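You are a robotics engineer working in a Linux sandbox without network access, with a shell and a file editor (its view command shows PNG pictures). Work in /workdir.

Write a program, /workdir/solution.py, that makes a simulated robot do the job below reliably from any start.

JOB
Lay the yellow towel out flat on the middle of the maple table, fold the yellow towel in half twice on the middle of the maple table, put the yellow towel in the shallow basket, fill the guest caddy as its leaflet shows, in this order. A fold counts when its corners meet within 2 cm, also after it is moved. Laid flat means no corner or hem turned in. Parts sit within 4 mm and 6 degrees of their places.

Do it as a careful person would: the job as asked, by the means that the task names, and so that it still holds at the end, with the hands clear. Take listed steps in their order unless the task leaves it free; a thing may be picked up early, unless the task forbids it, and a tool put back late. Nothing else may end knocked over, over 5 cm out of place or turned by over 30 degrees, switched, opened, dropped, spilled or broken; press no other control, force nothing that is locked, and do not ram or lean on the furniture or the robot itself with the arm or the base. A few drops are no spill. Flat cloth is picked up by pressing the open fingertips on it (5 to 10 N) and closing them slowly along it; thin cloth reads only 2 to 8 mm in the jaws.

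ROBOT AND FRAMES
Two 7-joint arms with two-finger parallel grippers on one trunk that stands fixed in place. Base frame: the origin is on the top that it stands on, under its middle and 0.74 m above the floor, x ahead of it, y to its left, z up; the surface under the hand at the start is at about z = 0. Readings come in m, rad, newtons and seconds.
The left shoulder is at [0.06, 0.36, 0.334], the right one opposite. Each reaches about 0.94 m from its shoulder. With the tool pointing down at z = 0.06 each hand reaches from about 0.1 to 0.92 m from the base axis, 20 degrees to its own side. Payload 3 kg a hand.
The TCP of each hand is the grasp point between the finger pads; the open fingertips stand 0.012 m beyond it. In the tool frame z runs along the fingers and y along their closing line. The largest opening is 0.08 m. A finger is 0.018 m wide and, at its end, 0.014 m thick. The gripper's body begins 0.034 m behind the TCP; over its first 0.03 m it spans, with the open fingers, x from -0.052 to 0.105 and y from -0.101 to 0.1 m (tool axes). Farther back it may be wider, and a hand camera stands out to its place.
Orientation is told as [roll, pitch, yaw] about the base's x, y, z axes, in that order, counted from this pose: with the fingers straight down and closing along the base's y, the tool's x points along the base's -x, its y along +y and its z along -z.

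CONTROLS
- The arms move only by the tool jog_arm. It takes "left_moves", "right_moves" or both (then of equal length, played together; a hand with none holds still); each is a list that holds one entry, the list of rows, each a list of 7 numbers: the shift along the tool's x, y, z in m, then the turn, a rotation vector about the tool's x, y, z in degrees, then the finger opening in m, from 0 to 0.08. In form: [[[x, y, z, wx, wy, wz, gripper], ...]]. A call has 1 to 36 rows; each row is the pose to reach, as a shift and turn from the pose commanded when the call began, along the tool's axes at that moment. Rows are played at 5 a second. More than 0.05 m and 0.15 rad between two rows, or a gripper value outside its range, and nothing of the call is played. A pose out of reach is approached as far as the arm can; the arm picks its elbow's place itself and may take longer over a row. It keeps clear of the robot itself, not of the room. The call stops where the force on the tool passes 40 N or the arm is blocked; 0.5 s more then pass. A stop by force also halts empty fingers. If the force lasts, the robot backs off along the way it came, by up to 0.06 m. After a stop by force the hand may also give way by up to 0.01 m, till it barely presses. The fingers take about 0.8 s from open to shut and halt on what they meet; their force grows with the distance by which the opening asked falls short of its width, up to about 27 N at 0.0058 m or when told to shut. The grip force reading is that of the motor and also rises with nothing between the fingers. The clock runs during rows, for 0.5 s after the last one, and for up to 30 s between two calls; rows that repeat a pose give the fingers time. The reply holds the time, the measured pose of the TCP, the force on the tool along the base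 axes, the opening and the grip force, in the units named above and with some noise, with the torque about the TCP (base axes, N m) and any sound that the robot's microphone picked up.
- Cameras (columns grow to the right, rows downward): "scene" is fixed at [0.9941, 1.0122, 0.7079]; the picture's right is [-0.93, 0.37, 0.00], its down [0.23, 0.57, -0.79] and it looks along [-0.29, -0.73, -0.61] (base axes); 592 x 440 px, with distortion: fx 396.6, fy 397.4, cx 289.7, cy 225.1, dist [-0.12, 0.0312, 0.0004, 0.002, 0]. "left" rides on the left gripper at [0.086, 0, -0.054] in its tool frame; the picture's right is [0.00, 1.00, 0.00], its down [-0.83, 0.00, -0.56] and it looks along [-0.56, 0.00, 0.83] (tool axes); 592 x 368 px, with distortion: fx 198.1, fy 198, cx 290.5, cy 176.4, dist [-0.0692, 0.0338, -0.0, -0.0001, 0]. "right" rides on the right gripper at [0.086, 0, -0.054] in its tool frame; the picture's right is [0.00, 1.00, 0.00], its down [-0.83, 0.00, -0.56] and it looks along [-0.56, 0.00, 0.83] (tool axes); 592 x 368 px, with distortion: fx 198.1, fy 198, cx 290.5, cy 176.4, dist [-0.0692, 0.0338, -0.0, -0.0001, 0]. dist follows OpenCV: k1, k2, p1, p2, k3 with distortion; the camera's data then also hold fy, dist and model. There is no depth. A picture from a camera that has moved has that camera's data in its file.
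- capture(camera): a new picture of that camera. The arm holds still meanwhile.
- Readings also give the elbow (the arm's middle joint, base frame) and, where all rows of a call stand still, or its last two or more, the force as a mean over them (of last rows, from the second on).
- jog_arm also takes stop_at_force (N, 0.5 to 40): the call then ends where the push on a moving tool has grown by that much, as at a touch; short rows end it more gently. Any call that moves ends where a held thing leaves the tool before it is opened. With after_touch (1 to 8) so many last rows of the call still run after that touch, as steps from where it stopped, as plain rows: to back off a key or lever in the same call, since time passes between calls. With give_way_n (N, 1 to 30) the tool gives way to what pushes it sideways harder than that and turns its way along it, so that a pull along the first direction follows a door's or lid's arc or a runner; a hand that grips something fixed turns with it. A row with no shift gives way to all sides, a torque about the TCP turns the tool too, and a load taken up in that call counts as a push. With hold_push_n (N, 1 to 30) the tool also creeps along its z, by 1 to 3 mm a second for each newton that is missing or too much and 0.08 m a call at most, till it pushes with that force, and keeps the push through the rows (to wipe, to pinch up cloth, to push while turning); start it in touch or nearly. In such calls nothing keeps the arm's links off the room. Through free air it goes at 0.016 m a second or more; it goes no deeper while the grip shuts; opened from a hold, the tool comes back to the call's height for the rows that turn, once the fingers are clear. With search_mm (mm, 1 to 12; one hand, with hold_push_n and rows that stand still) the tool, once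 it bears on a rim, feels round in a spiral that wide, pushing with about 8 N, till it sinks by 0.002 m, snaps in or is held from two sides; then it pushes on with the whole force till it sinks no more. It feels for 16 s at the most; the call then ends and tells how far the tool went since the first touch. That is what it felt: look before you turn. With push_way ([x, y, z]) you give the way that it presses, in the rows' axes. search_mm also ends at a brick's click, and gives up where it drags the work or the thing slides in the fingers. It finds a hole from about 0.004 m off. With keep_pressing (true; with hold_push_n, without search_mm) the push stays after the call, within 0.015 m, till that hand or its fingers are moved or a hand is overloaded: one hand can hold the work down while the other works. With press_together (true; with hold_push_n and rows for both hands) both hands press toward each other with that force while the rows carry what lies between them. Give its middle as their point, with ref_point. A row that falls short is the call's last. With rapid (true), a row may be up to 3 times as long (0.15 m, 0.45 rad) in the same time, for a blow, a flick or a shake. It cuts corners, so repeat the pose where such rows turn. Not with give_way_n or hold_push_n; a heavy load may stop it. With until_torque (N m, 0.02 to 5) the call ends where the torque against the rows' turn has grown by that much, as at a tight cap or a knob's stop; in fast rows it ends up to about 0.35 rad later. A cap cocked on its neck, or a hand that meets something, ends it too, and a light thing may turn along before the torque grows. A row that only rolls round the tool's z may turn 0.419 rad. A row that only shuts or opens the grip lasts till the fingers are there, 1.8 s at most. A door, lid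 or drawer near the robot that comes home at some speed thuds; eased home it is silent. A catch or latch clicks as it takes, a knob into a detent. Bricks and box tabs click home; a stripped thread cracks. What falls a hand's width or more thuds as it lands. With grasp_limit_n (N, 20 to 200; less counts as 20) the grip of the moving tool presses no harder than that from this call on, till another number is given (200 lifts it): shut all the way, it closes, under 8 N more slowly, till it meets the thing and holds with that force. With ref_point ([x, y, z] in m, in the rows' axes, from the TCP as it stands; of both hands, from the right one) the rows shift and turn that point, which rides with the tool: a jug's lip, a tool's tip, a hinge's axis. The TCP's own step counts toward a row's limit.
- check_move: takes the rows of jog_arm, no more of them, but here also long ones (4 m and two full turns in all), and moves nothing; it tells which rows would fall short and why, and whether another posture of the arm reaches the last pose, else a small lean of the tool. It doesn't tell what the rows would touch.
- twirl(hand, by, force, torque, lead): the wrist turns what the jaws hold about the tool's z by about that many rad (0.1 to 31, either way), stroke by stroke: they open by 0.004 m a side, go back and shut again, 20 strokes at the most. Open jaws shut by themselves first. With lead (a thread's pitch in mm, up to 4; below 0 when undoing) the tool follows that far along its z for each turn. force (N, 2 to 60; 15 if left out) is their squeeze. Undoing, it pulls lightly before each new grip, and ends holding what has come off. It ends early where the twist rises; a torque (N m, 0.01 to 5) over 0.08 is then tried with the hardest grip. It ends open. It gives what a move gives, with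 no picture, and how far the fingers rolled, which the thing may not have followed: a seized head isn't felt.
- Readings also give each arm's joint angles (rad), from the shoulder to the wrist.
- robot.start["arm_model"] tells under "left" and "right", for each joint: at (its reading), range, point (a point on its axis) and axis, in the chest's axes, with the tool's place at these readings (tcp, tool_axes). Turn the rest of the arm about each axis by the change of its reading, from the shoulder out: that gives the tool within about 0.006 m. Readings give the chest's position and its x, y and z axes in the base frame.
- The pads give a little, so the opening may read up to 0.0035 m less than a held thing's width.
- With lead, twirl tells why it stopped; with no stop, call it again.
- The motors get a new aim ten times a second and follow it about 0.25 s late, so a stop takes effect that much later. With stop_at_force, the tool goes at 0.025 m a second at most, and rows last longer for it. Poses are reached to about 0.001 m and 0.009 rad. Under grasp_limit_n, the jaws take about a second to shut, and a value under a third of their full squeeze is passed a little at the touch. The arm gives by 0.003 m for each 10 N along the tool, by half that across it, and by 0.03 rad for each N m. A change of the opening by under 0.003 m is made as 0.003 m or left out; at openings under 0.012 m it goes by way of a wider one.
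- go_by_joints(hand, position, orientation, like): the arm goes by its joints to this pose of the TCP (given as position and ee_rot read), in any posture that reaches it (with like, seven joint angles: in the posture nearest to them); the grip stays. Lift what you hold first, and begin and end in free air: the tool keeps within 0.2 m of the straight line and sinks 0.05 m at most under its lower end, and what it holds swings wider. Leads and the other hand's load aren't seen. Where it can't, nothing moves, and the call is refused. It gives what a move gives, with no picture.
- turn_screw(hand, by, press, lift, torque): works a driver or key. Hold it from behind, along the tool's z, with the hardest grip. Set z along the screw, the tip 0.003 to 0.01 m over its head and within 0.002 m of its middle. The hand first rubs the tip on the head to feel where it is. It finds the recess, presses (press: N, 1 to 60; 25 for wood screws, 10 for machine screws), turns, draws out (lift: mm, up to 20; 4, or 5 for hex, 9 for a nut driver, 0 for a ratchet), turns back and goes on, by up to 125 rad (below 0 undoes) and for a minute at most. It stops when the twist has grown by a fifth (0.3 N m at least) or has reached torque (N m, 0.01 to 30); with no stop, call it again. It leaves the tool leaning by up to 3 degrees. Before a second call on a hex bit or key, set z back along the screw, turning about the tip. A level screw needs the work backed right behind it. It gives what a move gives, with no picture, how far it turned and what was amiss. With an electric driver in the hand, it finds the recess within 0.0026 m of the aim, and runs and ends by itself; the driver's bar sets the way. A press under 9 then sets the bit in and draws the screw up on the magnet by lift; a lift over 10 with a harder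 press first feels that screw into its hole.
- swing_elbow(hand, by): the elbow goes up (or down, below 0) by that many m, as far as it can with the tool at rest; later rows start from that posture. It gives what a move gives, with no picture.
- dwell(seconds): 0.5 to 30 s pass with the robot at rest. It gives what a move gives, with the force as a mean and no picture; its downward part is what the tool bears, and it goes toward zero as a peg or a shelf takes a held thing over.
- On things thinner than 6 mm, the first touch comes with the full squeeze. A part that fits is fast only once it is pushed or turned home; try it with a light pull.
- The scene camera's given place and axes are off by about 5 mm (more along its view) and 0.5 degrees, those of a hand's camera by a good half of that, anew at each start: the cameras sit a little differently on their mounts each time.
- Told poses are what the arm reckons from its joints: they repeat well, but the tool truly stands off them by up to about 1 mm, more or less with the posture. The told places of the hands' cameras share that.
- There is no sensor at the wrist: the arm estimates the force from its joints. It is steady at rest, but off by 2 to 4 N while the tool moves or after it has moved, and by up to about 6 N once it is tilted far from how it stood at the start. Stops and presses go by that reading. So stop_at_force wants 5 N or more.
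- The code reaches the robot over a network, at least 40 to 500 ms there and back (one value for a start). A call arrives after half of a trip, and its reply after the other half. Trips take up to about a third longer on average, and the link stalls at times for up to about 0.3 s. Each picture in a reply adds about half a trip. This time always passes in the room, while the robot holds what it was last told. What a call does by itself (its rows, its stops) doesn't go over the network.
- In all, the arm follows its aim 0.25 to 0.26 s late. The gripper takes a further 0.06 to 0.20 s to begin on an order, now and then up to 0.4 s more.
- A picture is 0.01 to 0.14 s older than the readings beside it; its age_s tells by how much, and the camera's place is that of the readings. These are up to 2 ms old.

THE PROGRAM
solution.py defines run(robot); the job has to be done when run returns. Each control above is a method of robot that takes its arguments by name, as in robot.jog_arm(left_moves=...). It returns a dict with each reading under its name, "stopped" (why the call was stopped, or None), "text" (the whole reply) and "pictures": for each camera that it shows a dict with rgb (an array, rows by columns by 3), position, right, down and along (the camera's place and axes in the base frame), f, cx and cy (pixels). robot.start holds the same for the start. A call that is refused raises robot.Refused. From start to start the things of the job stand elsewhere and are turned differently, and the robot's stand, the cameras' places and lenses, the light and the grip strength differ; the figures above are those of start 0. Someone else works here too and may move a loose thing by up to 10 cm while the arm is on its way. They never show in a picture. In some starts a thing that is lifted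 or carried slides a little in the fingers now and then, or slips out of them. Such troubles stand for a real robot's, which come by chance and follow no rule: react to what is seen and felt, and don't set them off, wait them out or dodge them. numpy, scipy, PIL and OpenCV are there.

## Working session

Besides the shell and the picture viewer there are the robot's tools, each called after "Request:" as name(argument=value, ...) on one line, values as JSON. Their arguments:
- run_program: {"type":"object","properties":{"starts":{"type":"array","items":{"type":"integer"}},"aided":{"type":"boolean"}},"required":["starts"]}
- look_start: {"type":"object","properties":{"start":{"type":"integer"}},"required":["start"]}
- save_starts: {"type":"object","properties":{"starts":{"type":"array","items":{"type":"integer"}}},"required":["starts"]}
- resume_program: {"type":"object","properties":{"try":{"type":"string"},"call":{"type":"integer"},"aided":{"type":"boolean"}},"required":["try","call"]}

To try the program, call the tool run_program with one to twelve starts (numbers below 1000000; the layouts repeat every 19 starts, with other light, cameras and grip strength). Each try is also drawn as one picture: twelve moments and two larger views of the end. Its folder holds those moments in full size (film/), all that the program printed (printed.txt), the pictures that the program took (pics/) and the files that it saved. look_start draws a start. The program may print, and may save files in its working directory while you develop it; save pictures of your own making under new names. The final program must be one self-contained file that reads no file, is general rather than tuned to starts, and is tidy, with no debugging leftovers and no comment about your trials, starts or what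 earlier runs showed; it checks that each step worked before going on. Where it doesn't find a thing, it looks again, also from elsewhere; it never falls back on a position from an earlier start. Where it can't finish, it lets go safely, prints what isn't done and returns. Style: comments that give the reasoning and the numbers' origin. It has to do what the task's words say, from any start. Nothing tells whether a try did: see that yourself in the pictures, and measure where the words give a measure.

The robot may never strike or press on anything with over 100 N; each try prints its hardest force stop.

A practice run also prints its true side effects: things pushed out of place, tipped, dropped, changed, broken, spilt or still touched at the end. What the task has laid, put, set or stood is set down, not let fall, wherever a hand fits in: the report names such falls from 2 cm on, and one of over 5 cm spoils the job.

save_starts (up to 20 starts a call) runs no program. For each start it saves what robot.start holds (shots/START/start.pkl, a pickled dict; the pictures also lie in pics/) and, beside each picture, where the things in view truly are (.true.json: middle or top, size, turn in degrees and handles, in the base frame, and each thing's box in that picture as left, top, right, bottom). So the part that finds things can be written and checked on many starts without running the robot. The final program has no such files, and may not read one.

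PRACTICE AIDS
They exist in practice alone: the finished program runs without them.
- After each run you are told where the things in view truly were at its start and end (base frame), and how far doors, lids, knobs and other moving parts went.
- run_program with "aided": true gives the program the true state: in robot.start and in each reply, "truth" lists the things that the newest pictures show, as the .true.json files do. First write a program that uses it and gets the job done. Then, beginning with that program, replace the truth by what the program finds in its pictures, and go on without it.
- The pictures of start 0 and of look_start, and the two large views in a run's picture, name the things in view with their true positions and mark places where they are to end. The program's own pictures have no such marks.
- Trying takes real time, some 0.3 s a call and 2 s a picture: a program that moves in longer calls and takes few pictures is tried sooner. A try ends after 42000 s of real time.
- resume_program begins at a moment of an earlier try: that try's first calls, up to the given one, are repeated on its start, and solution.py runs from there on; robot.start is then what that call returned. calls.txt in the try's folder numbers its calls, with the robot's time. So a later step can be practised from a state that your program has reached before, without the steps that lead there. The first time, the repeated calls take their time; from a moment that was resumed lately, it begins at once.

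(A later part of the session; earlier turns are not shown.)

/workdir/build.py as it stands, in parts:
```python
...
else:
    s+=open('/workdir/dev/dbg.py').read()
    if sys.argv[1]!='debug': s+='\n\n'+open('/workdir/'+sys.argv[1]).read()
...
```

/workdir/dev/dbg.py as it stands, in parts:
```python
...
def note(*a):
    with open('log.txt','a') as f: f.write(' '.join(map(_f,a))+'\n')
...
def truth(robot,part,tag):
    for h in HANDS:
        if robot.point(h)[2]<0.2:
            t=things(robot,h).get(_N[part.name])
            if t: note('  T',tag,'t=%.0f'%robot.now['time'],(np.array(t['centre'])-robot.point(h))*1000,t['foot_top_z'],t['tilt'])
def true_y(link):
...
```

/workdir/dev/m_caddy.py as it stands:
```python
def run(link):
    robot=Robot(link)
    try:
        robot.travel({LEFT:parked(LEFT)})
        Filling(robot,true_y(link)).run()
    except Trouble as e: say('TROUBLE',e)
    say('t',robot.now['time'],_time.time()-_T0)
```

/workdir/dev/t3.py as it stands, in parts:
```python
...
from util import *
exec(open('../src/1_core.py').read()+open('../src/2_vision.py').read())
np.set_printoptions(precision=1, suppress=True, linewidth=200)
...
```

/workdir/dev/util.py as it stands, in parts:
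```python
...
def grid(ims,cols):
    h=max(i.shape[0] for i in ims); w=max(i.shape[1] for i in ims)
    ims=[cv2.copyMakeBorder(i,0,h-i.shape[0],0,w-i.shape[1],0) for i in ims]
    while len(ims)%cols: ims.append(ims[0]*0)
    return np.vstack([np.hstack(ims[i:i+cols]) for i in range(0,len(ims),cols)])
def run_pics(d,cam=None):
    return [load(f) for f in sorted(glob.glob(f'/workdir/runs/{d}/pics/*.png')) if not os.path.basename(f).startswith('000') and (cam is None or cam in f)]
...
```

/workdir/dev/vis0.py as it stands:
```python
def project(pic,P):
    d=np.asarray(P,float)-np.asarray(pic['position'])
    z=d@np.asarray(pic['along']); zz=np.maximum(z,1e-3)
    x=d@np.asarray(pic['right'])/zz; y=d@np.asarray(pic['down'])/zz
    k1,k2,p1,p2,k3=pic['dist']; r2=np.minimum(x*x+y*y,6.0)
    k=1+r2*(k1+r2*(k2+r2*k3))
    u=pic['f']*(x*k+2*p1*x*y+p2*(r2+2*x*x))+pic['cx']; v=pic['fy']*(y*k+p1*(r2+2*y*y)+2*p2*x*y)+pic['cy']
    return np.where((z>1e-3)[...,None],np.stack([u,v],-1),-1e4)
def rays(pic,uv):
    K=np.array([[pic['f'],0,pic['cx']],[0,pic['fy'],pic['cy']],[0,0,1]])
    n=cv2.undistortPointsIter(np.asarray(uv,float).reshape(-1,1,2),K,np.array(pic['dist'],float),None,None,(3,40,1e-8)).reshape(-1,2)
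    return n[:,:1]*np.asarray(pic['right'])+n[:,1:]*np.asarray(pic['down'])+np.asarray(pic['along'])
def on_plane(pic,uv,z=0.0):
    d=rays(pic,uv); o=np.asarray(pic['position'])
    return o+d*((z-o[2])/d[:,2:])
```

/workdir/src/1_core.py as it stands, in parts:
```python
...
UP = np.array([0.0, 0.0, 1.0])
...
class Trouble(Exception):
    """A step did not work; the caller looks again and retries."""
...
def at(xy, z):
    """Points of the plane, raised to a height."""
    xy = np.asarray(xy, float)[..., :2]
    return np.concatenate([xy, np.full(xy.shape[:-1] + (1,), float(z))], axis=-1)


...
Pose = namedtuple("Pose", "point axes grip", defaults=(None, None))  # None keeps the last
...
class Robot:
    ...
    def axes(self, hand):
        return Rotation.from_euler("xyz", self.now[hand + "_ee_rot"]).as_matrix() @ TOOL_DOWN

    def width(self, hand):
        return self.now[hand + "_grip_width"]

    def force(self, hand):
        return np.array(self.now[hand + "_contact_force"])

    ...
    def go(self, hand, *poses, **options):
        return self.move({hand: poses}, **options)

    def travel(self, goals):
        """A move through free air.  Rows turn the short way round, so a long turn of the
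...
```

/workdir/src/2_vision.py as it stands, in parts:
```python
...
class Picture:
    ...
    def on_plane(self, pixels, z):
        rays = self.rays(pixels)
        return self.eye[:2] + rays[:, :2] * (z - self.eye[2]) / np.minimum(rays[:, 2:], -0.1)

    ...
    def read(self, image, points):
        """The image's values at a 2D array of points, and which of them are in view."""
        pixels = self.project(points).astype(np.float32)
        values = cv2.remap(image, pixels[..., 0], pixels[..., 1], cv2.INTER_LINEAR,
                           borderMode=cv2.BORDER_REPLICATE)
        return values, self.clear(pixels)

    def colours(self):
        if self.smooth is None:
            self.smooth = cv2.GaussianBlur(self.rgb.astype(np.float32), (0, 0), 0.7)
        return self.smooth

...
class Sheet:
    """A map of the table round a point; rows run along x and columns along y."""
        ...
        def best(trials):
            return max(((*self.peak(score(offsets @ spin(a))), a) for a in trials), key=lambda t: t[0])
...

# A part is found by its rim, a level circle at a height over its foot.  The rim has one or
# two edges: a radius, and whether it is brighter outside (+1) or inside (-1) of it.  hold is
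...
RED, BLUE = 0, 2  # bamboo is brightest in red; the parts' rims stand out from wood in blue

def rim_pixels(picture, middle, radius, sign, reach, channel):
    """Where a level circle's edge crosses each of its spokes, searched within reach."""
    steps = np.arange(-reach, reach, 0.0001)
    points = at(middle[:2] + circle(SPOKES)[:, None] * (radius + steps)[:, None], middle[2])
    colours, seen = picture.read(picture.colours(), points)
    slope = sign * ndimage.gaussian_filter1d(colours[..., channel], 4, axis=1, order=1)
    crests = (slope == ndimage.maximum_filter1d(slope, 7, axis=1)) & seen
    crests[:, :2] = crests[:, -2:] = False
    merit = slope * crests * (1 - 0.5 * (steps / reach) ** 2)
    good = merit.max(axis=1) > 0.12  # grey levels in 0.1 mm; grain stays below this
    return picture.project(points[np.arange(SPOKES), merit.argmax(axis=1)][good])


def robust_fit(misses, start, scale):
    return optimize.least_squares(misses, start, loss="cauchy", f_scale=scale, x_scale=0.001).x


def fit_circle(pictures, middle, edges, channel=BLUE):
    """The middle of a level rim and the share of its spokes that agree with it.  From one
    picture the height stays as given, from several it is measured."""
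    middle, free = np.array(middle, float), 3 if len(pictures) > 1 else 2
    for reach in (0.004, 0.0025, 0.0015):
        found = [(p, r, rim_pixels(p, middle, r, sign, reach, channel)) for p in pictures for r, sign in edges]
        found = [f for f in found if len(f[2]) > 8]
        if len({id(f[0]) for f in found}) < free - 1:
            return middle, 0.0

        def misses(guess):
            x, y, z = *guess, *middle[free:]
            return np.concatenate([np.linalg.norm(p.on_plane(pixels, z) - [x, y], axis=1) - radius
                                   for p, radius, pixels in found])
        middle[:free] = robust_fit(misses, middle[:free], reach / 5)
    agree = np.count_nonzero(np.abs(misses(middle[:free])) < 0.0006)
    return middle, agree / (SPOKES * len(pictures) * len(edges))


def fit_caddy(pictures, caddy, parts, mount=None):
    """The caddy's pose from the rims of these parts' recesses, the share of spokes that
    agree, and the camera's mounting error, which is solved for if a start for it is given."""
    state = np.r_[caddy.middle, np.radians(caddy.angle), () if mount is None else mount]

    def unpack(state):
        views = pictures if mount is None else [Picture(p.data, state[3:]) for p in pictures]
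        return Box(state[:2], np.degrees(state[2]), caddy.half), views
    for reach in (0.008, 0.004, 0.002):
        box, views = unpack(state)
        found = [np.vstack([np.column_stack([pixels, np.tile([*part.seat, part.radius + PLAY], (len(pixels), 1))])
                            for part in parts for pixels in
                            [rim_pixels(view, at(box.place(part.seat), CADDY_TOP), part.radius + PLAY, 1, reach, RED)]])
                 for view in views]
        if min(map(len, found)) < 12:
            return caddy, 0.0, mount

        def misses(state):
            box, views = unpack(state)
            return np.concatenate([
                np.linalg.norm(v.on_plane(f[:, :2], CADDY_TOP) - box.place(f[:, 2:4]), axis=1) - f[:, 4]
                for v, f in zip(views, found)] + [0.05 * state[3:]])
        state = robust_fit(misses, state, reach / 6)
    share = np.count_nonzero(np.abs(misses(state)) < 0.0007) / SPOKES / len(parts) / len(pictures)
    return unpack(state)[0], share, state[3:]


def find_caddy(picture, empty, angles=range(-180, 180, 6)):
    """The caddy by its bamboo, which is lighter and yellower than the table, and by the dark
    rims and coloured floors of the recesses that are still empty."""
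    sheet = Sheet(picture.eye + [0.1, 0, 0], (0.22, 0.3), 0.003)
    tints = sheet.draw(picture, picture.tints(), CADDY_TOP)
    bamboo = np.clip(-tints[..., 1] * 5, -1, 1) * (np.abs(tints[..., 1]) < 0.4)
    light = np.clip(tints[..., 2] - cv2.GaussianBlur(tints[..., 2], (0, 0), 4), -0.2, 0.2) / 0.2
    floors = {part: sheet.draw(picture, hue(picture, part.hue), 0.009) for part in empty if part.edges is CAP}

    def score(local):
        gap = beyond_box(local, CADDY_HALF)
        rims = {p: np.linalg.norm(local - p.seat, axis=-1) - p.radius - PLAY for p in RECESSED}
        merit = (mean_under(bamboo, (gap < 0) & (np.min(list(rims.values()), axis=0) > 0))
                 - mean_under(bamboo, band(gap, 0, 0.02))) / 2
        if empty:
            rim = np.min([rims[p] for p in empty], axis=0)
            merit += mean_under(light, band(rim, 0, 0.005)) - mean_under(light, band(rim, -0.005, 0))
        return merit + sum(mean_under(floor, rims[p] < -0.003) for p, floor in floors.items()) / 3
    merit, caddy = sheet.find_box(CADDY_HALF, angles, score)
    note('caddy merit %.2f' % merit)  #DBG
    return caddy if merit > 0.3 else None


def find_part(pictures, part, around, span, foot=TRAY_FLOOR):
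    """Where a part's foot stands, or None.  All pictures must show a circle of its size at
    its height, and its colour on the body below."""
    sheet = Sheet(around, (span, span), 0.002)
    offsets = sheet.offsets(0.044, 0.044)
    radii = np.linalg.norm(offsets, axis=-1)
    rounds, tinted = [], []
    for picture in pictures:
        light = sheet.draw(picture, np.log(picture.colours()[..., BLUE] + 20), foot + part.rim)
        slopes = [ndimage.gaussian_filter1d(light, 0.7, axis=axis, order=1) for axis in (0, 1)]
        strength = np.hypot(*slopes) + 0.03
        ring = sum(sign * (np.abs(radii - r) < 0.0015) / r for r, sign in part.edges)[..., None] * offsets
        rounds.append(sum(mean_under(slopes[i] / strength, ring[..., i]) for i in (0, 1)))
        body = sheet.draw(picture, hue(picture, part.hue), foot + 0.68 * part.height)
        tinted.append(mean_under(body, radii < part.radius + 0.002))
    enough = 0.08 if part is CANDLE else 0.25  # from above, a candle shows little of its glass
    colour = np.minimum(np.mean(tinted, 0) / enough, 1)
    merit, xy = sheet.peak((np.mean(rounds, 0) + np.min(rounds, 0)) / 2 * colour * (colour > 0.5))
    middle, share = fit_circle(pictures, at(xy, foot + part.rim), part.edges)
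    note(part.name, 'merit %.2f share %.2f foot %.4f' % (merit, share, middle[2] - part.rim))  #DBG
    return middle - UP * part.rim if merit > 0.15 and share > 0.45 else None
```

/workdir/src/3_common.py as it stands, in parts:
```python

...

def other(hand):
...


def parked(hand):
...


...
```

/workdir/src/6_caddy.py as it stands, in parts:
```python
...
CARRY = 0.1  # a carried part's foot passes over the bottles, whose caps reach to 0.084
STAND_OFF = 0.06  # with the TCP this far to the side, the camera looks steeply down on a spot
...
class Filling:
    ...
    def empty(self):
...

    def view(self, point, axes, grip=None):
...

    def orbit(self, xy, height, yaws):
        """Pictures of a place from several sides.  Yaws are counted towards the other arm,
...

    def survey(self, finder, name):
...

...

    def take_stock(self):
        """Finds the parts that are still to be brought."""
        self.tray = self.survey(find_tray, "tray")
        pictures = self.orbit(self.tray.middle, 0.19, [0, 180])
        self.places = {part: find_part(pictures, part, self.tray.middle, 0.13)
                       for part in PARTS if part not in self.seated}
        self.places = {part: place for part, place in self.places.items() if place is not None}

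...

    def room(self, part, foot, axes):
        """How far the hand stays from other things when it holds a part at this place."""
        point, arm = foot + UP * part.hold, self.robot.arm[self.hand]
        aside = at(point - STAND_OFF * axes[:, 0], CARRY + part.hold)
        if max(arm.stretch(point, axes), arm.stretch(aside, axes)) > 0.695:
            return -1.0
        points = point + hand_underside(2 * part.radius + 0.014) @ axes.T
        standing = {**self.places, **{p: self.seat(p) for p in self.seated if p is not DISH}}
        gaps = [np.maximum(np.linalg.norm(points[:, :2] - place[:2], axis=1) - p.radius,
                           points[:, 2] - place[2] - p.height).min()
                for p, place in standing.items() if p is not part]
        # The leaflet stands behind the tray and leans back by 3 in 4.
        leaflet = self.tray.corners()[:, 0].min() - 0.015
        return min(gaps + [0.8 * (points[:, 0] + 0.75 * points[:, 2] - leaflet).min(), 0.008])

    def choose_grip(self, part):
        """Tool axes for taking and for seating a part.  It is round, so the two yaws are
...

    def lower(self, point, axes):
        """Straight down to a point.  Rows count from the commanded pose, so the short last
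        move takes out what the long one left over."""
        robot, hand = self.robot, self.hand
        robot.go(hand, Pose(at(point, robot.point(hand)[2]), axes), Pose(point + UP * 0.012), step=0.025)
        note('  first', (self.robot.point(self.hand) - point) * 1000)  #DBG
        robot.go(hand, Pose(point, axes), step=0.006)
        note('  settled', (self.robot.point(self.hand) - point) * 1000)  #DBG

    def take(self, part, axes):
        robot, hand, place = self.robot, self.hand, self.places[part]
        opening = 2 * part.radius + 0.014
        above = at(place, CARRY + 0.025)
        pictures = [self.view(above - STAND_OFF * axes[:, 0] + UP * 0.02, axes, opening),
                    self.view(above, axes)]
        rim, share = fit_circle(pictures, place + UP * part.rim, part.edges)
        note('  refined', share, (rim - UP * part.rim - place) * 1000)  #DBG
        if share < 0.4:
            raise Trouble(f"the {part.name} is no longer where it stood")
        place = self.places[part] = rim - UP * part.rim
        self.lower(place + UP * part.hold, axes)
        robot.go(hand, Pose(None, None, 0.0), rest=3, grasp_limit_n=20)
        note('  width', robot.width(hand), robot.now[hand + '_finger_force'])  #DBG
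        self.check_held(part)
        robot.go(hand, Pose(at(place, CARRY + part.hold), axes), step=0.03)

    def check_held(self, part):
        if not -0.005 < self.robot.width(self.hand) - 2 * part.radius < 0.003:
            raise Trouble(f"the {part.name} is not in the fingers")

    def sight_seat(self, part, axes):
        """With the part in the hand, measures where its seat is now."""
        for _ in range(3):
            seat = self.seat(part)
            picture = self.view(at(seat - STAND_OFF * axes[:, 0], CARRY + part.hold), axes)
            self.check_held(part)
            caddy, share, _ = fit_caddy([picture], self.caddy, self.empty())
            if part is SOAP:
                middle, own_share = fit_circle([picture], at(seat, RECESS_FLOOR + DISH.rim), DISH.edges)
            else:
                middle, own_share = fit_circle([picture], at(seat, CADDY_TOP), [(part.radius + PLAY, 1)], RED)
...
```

```bash
cd /workdir/runs; for d in 042*; do echo $d; grep -v "merit\|first\|settled" $d/log.txt | tail -n 24 | cut -c1-200; done
```

```text
042_start191
  refined 0.8073 [-0.327,0.793,-1.083]
  width 0.0551 20.7
  seat 0.9792 0.9583 [0.181,-0.25] [0.186,-0.257]
  T over seat t=173 [-0.5,-1.0,-15.7] [0.019, 0.041] 0
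  down False [0.644,-0.249,0.3] [-1.2,0.2,6.2]
  sits 0.8802 [0.98,-0.401,0.301]
  T seated t=183 [54.7,-20.3,-138.2] [0.005, 0.027] 0
soap grip -140 -200 -12 [4.8,4.1]
  refined 0.9375 [0.186,0.072,-0.197]
  width 0.0383 20.3
  seat 1 0.8542 [1.178,-0.428] [-30.7,11.4]
  T over seat t=206 [-1.6,-0.7,-12.1] [0.031, 0.053] 0
  down False [-0.153,0.029,1.6] [0.6,-0.9,3.3]
  sits 0.5417 [1.206,0.614,1.036]
  T seated t=214 [54.8,-21.6,-127.5] [0.019, 0.041] 0
cup grip -200 -200 0 [8.0,8.0]
  refined 1 [0.157,-0.049,0.065]
  width 0.0495 17
  seat 1 1 [0.498,-0.372] [0.502,-0.371]
  T over seat t=234 [-1.2,-0.8,-16.4] [0.02, 0.09] 0
  down False [0.529,0.13,-0.3] [1.4,-2.6,4.2]
  sits 0.9688 [0.852,-0.907,-0.162]
  T seated t=243 [55.5,-22.0,-102.2] [0.005, 0.075] 0
t 243.2 934.8
042_start192
calibrated right [0.632,-0.13] -99.31 0.974 [0.2,0.4,4.5,0.8,6.0,1.5]
shampoo grip 130 130 0 [8.0,8.0]
  refined 0.9583 [-0.118,-0.293,0.377]
  width 0.0291 17
  seat 0.6875 1 [-0.142,0.006] [-0.055,0.089]
  down False [0.377,0.345,0.5] [-2.7,-0.8,8.8]
  sits 0.8646 [0.398,0.516,-0.317]
  T seated t=54 [38.6,-45.9,-97.9] [0.005, 0.083] 0
body wash grip 130 120 0 [8.0,8.0]
  refined 0.9271 [-0.45,-0.272,-0.209]
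  width 0.0291 16.6

TROUBLE stopped in row 4 (right hand): the held thing left the tool; the commanded pose is now the measured one
t 65.9 168.7
042_start206
  sits 0.8542 [-0.742,1.471,-0.248]
  T seated t=50 [37.1,-44.9,-96.9] [0.005, 0.083] 0
body wash grip 130 140 0 [8.0,8.0]
  refined 0.9271 [0.531,-0.317,0.052]
  width 0.029 20
  seat 0.9583 1 [-0.942,-0.129] [-0.956,-0.146]
  down False [0.101,-0.172,-0.2] [-1.2,-2.2,4.4]
  sits 0.9062 [-1.323,0.027,-0.197]
  T seated t=73 [45.4,-38.0,-98.0] [0.005, 0.083] 0
lotion grip 60 40 0 [8.0,8.0]
  refined 0.8125 [-0.042,-0.928,0.508]
  width 0.029 20.2
  seat 0.8333 0.875 [-1.812,0.486] [-1.977,0.417]
  down True [0.568,-0.026,0.6] [0.8,1.1,0.3]
  sits 0.8333 [-1.922,-0.266,1.827]
  T seated t=97 [-44.0,-38.4,-101.0] [0.005, 0.083] 0
candle grip 150 150 0 [8.0,8.0]
  refined 1 [0.298,-0.129,-0.561]
  width 0.0407 20.2
  seat 0.7569 1 [-1.37,0.233] [-1.353,0.216]
  down False [0.434,0.474,0.2] [-2.2,-2.3,8.0]
  sits 0.6667 [1.0,-1.4,3.9]
TROUBLE the candle does not sit in its place
t 122 383.8
042_start214
  refined 0.8125 [0.047,-1.249,-0.838]
  width 0.0546 17.9
  seat 1 1 [-0.317,-0.253] [-0.32,-0.286]
  T over seat t=153 [0.8,-0.7,-15.8] [0.018, 0.041] 1
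  down True [-0.8,0.2,4.8] [0.7,0.3,2.0]
  sits 0.6771 [-0.75,0.427,0.702]
  T seated t=160 [60.4,-0.5,-111.0] [0.005, 0.037] 11
soap grip -230 -210 12 [8.0,8.0]
  refined 1 [-0.275,-0.355,0.124]
  width 0.0381 17.3
  seat 1 0.9375 [-0.719,0.652] [-19.4,2.0]
  T over seat t=179 [-0.1,-0.1,-12.3] [0.031, 0.053] 0
  down True [-0.8,0.5,6.6] [-0.2,0.9,1.5]
  sits 0.6042 [-0.3,0.3,2.8]
  T seated t=186 [50.6,-30.2,-97.7] [0.019, 0.051] 11
cup grip -210 -210 0 [8.0,8.0]
  refined 0.9375 [0.079,-0.109,0.992]
  width 0.0493 18.2
  seat 1 1 [0.194,-0.322] [0.2,-0.322]
  T over seat t=203 [-0.9,0.2,-17.9] [0.018, 0.088] 0
  down False [0.583,-0.435,0.5] [-2.3,0.4,5.9]
  sits 0.9792 [0.884,-0.387,0.228]
  T seated t=210 [51.3,-30.8,-101.0] [0.005, 0.075] 0
t 210.5 795.5
```

```bash
cd /workdir/dev; head -3 ../runs/042_start206/log.txt; grep calib ../runs/041_start206/log.txt; python3 - <<'EOF'
from util import *
ims=[]
P=run_pics('042_start206','right'); ims+=[p['rgb'][...,::-1] for p in P[-2:]]
P=run_pics('042_start214','left'); print(len(P)); ims+=[P[i]['rgb'][...,::-1] for i in (-17,-16,-10,-9)]
cv2.imwrite('/workdir/v/a.png',grid(ims,2))
EOF
```

```text
caddy merit 2.33
caddy merit 2.20
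calibrated right [0.637,-0.124] -179.3 0.9306 [0.4,-0.3,-0.0,-7.2,1.5,1.0]
calibrated right [0.637,-0.124] -179 0.9271 [0.3,0.3,0.2,-5.8,2.7,-3.7]
52
```

View /workdir/v/a.png

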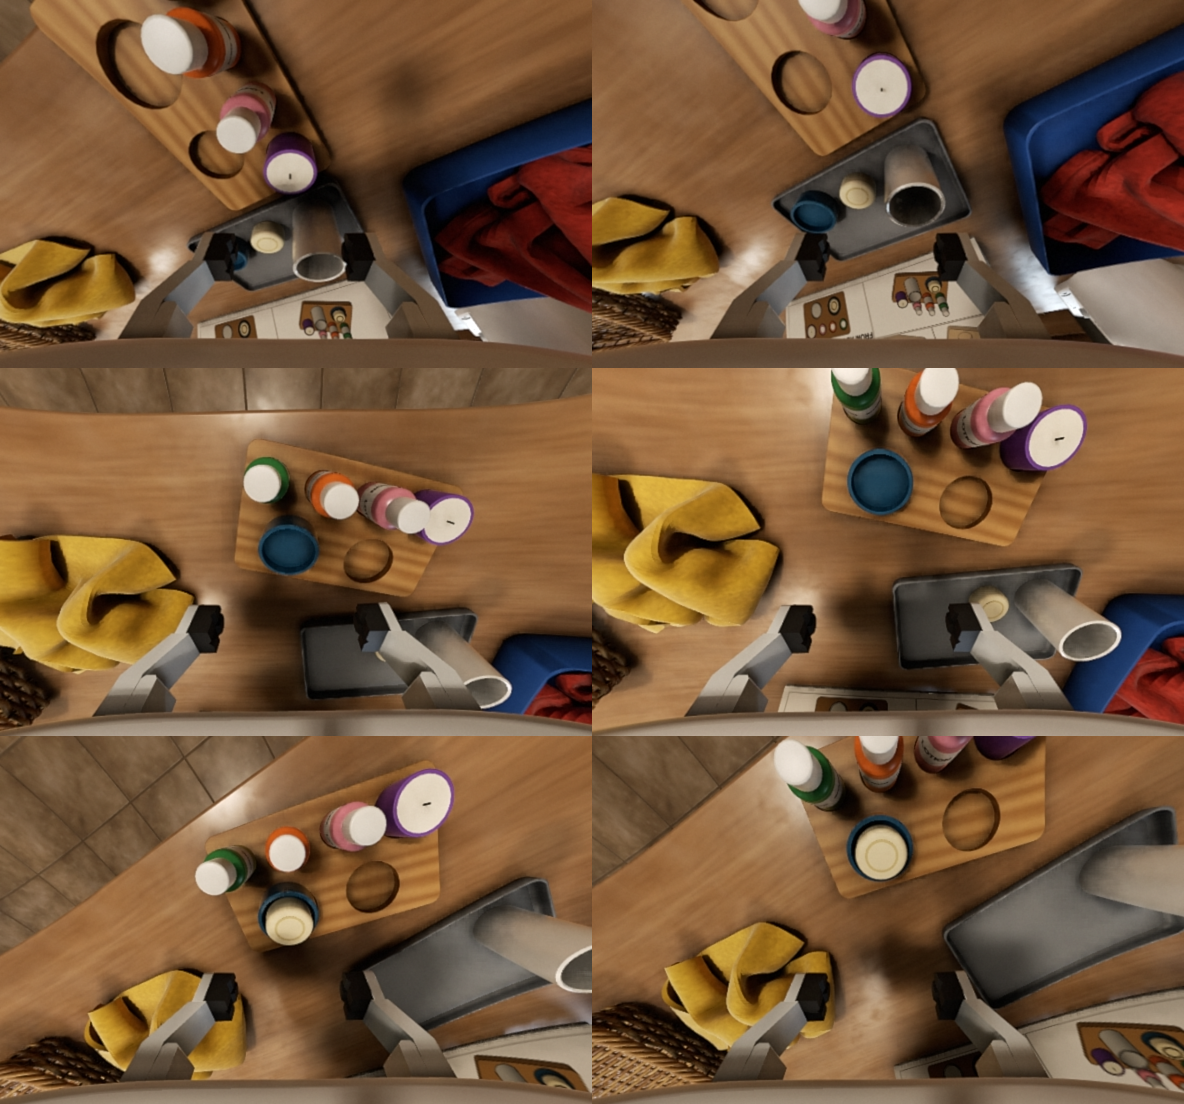

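```bash
cd /workdir; python3 - <<'EOF'
s=open('src/2_vision.py').read()
a=s.index('# A part is found by its rim'); b=s.index('def rim_pixels')
s=s[:a]+'''RED, GREEN, BLUE = range(3)
# A level circle, this high over a thing's foot.  Each of its edges has a radius and is
# brighter outside (+1) or inside (-1) in the channel that shows it best.
Rim = namedtuple("Rim", "height channel edges")
# hold is the TCP's height over the foot: enough for the fingertips to stay above the seat.
Part = namedtuple("Part", "name hue radius height hold seat rim")
CAP = Rim(0.078, BLUE, ((0.01, -1),))
# In the order of the leaflet, each with the seat that it shows, in the caddy's frame.
PARTS = SHAMPOO, BODY_WASH, LOTION, CANDLE, DISH, SOAP, CUP = (
    Part("shampoo", "green", 0.015, 0.078, 0.052, (-0.076, 0.033, 0.005), CAP),
    Part("body wash", "orange", 0.015, 0.078, 0.052, (-0.030, 0.033, 0.005), CAP),
    Part("lotion", "pink", 0.015, 0.078, 0.052, (0.016, 0.033, 0.005), CAP),
    Part("candle", "purple", 0.021, 0.043, 0.037, (0.069, 0.032, 0.005),
         Rim(0.0428, GREEN, ((0.0184, -1),))),
    Part("dish", "blue", 0.028, 0.022, 0.026, (-0.048, -0.026, 0.005),
         Rim(0.0207, BLUE, ((0.0247, 1), (0.028, -1)))),
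    Part("soap", "white", 0.0205, 0.022, 0.0235, (-0.048, -0.026, 0.019),
         Rim(0.0205, RED, ((0.0201, -1),))),
    Part("cup", "white", 0.025, 0.070, 0.052, (0.036, -0.028, 0.005),
         Rim(0.0707, BLUE, ((0.0218, 1),))))
RECESSED = tuple(part for part in PARTS if part is not SOAP)  # the soap's seat is the dish
CADDY_HALF, CADDY_TOP, TRAY_FLOOR = (0.1, 0.062), 0.015, 0.004
PLAY = 0.0008  # a recess is this much wider in radius than its part
SPOKES = 48


'''+s[b:]
a=s.index('def fit_circle'); b=s.index('def fit_caddy')
s=s[:a]+'''def fit_rim(pictures, foot, rim):
    """The foot under a rim, refined, and the share of spokes that agree with it.  From one
    picture the height stays as given, from several it is measured."""
    middle, free = foot + UP * rim.height, 3 if len(pictures) > 1 else 2
    for reach in (0.004, 0.0025, 0.0015):
        found = [(p, radius, rim_pixels(p, middle, radius, sign, reach, rim.channel))
                 for p in pictures for radius, sign in rim.edges]
        found = [f for f in found if len(f[2]) > 8]
        if len({id(f[0]) for f in found}) < free - 1:
            return foot, 0.0

        def misses(guess):
            x, y, z = *guess, *middle[free:]
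            return np.concatenate([np.linalg.norm(p.on_plane(pixels, z) - [x, y], axis=1) - radius
                                   for p, radius, pixels in found])
        middle[:free] = robust_fit(misses, middle[:free], reach / 5)
    agree = np.count_nonzero(np.abs(misses(middle[:free])) < 0.0006)
    return middle - UP * rim.height, agree / (SPOKES * len(pictures) * len(rim.edges))


'''+s[b:]
s=s.replace("[*part.seat, part.radius + PLAY]","[*part.seat[:2], part.radius + PLAY]").replace("box.place(part.seat)","box.place(part.seat[:2])").replace("local - p.seat,","local - p.seat[:2],").replace("if part.edges is CAP}","if part.rim is CAP}")
s=s.replace("picture.colours()[..., BLUE] + 20), foot + part.rim)","picture.colours()[..., rim.channel] + 20), foot + rim.height)").replace("in part.edges)[..., None]","in rim.edges)[..., None]").replace("    sheet = Sheet(around, (span, span), 0.002)\n","    sheet, rim = Sheet(around, (span, span), 0.002), part.rim\n")
a=s.index("    middle, share = fit_circle")
s=s[:a]+'''    place, share = fit_rim(pictures, at(xy, foot), rim)
    note(part.name, 'merit %.2f share %.2f foot %.4f' % (merit, share, place[2]))  #DBG
    return place if merit > 0.15 and share > 0.45 and abs(place[2] - foot) < 0.008 else None
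'''
open('src/2_vision.py','w').write(s)

s=open('src/6_caddy.py').read()
a=s.index("    def take_stock"); b=s.index("    def room")
s=s[:a]+'''    def take_stock(self, wanted):
        """Finds the parts that are still to be brought: on the tray, and if the wanted one
        is not there, on the table and the caddy, where it may have slipped or been moved."""
        self.tray, self.places = self.survey(find_tray, "tray"), {}
        for middle, span, feet in ((self.tray.middle, 0.13, [TRAY_FLOOR]),
                                   (self.caddy.middle, 0.13, [0.003, CADDY_TOP]),
                                   (self.tray.middle + [0.04, 0.13], 0.15, [0.0]),
                                   (self.tray.middle + [0.04, -0.13], 0.15, [0.0])):
            pictures = self.orbit(middle, 0.19, [0, 180])
            for part, foot in product(PARTS, feet):
                if part not in self.seated and part not in self.places:
                    place = find_part(pictures, part, middle, span, foot)
                    if place is not None:
                        self.places[part] = place
            if wanted in self.places:
                return
        raise Trouble(f"the {wanted.name} does not stand anywhere in sight")

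    def seat(self, part):
        return at(self.caddy.place(part.seat[:2]), part.seat[2])

'''+s[b:]
a=s.index("    def lower")
s=s[:a]+'''    def lower(self, point, axes):
        """Across at the present height, then straight down, the last bit slowly."""
        robot, hand = self.robot, self.hand
        robot.go(hand, Pose(at(point, robot.point(hand)[2]), axes), Pose(point + UP * 0.01),
                 Pose(point + UP * 0.003), Pose(point), step=0.025)

    def rise(self, height=CARRY + 0.025):
        point = self.robot.point(self.hand)
        if point[2] < height:
            self.robot.go(self.hand, Pose(at(point, height)), step=0.03)

    def holds(self, part):
        return (self.robot.grip[self.hand] == 0
                and -0.005 < self.robot.width(self.hand) - 2 * part.radius < 0.003)

    def measure(self, part, place, axes):
        """A part's place from two sides of the spot over it, ending right above it."""
        above = at(place, CARRY + 0.025)
        pictures = [self.view(above - STAND_OFF * axes[:, 0] + UP * 0.02, axes, 2 * part.radius + 0.014),
                    self.view(above, axes)]
        found, share = fit_rim(pictures, place, part.rim)
        note('  measured', share, (found - place) * 1000)  #DBG
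        if share < 0.4:
            raise Trouble(f"the {part.name} does not stand where it should")
        return found

    def take(self, part, axes):
        """Grips a part and returns where its foot is in the tool frame."""
        robot, hand = self.robot, self.hand
        place = self.places[part] = self.measure(part, self.places[part], axes)
        self.lower(place + UP * part.hold, axes)
        robot.go(hand, Pose(None, None, 0.0), rest=3, grasp_limit_n=20)
        if not self.holds(part):
            raise Trouble(f"the fingers did not close on the {part.name}")
        foot = (place - robot.point(hand)) @ robot.axes(hand) * [1, 0, 1]  # the jaws centre it in y
        self.rise(CARRY + part.hold)
        return foot

    def sight_seat(self, part, axes):
        """With the part in the hand, measures where its seat is now."""
        for _ in range(3):
            seat = self.seat(part)
            picture = self.view(at(seat - STAND_OFF * axes[:, 0], CARRY + part.hold), axes)
            _, share, _ = fit_caddy([picture], self.caddy, self.empty())
            rim = DISH.rim if part is SOAP else Rim(0.01, RED, ((part.radius + PLAY, 1),))
            found, own_share = fit_rim([picture], at(seat, DISH.seat[2]), rim)
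            note('  seat', share, own_share, (found - seat)[:2] * 1000)  #DBG
            if share > 0.3 and own_share > 0.4:
                self.caddy = self.caddy._replace(middle=self.caddy.middle + (found - seat)[:2])
                return self.seat(part)
            self.find_caddy_again()
        raise Trouble(f"the seat of the {part.name} cannot be made out")

    def find_caddy_again(self):
        angles = self.caddy.angle + np.arange(-42, 43, 6)
        self.caddy = self.survey(lambda picture: find_caddy(picture, self.empty(), angles), "caddy")

    def set_down(self, point, axes):
        """Feels down to 3 mm below a point and returns how far above it the tool ended."""
        self.lower(point + UP * 0.014, axes)
        self.robot.go(self.hand, Pose(point - UP * 0.003, axes), step=0.002, stop_at_force=10)
        note('  down', (self.robot.point(self.hand) - point) * 1000, self.robot.force(self.hand))  #DBG
        return self.robot.point(self.hand)[2] - point[2]

    def let_go(self, part):
        self.robot.go(self.hand, Pose(None, None, 2 * part.radius + 0.014), rest=2)
        self.rise()

    def bring(self, part):
        if part not in self.places:
            self.take_stock(part)
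        take, put = self.choose_grip(part)
        foot = self.take(part, take)
        try:
            seat = self.sight_seat(part, put)
            if self.set_down(seat - put @ foot, put) > 0.0025 or not self.holds(part):
                raise Trouble(f"the {part.name} did not go down into its seat")
        except Trouble:
            # It caught on the rim or slid in the fingers.  On its old spot it stands level
            # again, ready for a fresh grip.
            if self.holds(part):
                self.rise(CARRY + part.hold)
                self.robot.travel({self.hand: Pose(at(self.places[part], CARRY + part.hold), take)})
                self.set_down(self.places[part] - take @ foot, take)
            raise
        self.let_go(part)
        del self.places[part]
        off = self.measure(part, seat, put) - seat
        truth(self.robot, part, 'seated')  #DBG
        if np.linalg.norm(off[:2]) > 0.004 or abs(off[2]) > 0.003:
            raise Trouble(f"the {part.name} does not sit in its place")
        self.seated.append(part)

    def run(self):
        persist(self.prepare, self.rise)
        for part in PARTS:
            def recover(part=part):
                truth(self.robot, part, 'trouble')  #DBG
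                self.let_go(part)
                self.places = {}
            persist(lambda part=part: self.bring(part), recover, 6)
'''
open('src/6_caddy.py','w').write(s)
s=open('src/3_common.py').read()
s+='''

def persist(step, recover, tries=3):
    """Runs a step until it works, making the robot safe after each failure."""
    for left in reversed(range(tries)):
        try:
            return step()
        except Trouble as trouble:
            print(f"Trouble: {trouble}.")
            note(f"Trouble: {trouble}.")  #DBG
            recover()
            if not left:
                raise
'''
open('src/3_common.py','w').write(s)
s=open('dev/dbg.py').read()
s=s.replace("t['foot_top_z'],t['tilt'])","t['centre'],t['foot_top_z'],t['tilt'])")
open('dev/dbg.py','w').write(s)
EOF
python3 build.py dev/m_caddy.py; cd dev; python3 t3.py | head -4
```

```text
863 lines
190 1.0 .81/.90/4.1 | 0.3 .96/.97/3.9 | 0.7 .94/.97/4.1 | 0.6 .94/.00/3.9 | 0.7 .50/.74/4.8 | 0.5 .94/.00/3.7 | 0.8 .89/.00/4.0 0.03
191 0.3 .95/.98/3.7 | 0.4 .96/.97/4.2 | 0.4 .85/.88/4.1 | 0.4 .94/.00/3.9 | 1.1 .50/.70/4.5 | 0.6 .94/.89/3.7 | 0.9 .77/.98/3.7 0.04
192 0.7 .94/.98/3.9 | 0.8 .95/.98/3.7 | 0.7 .88/.96/3.9 | 0.7 .94/.00/3.7 | 0.9 .48/.70/4.3 | 0.9 .94/.00/3.6 | 0.7 .63/.98/3.7 0.04
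193 1.0 .87/.89/4.2 | 1.3 .97/.97/3.9 | 1.0 .96/.98/4.3 | 1.4 .94/.00/3.8 | 1.4 .46/.70/4.7 | 1.2 .94/.93/3.9 | 1.5 .74/.93/3.4 0.04
```

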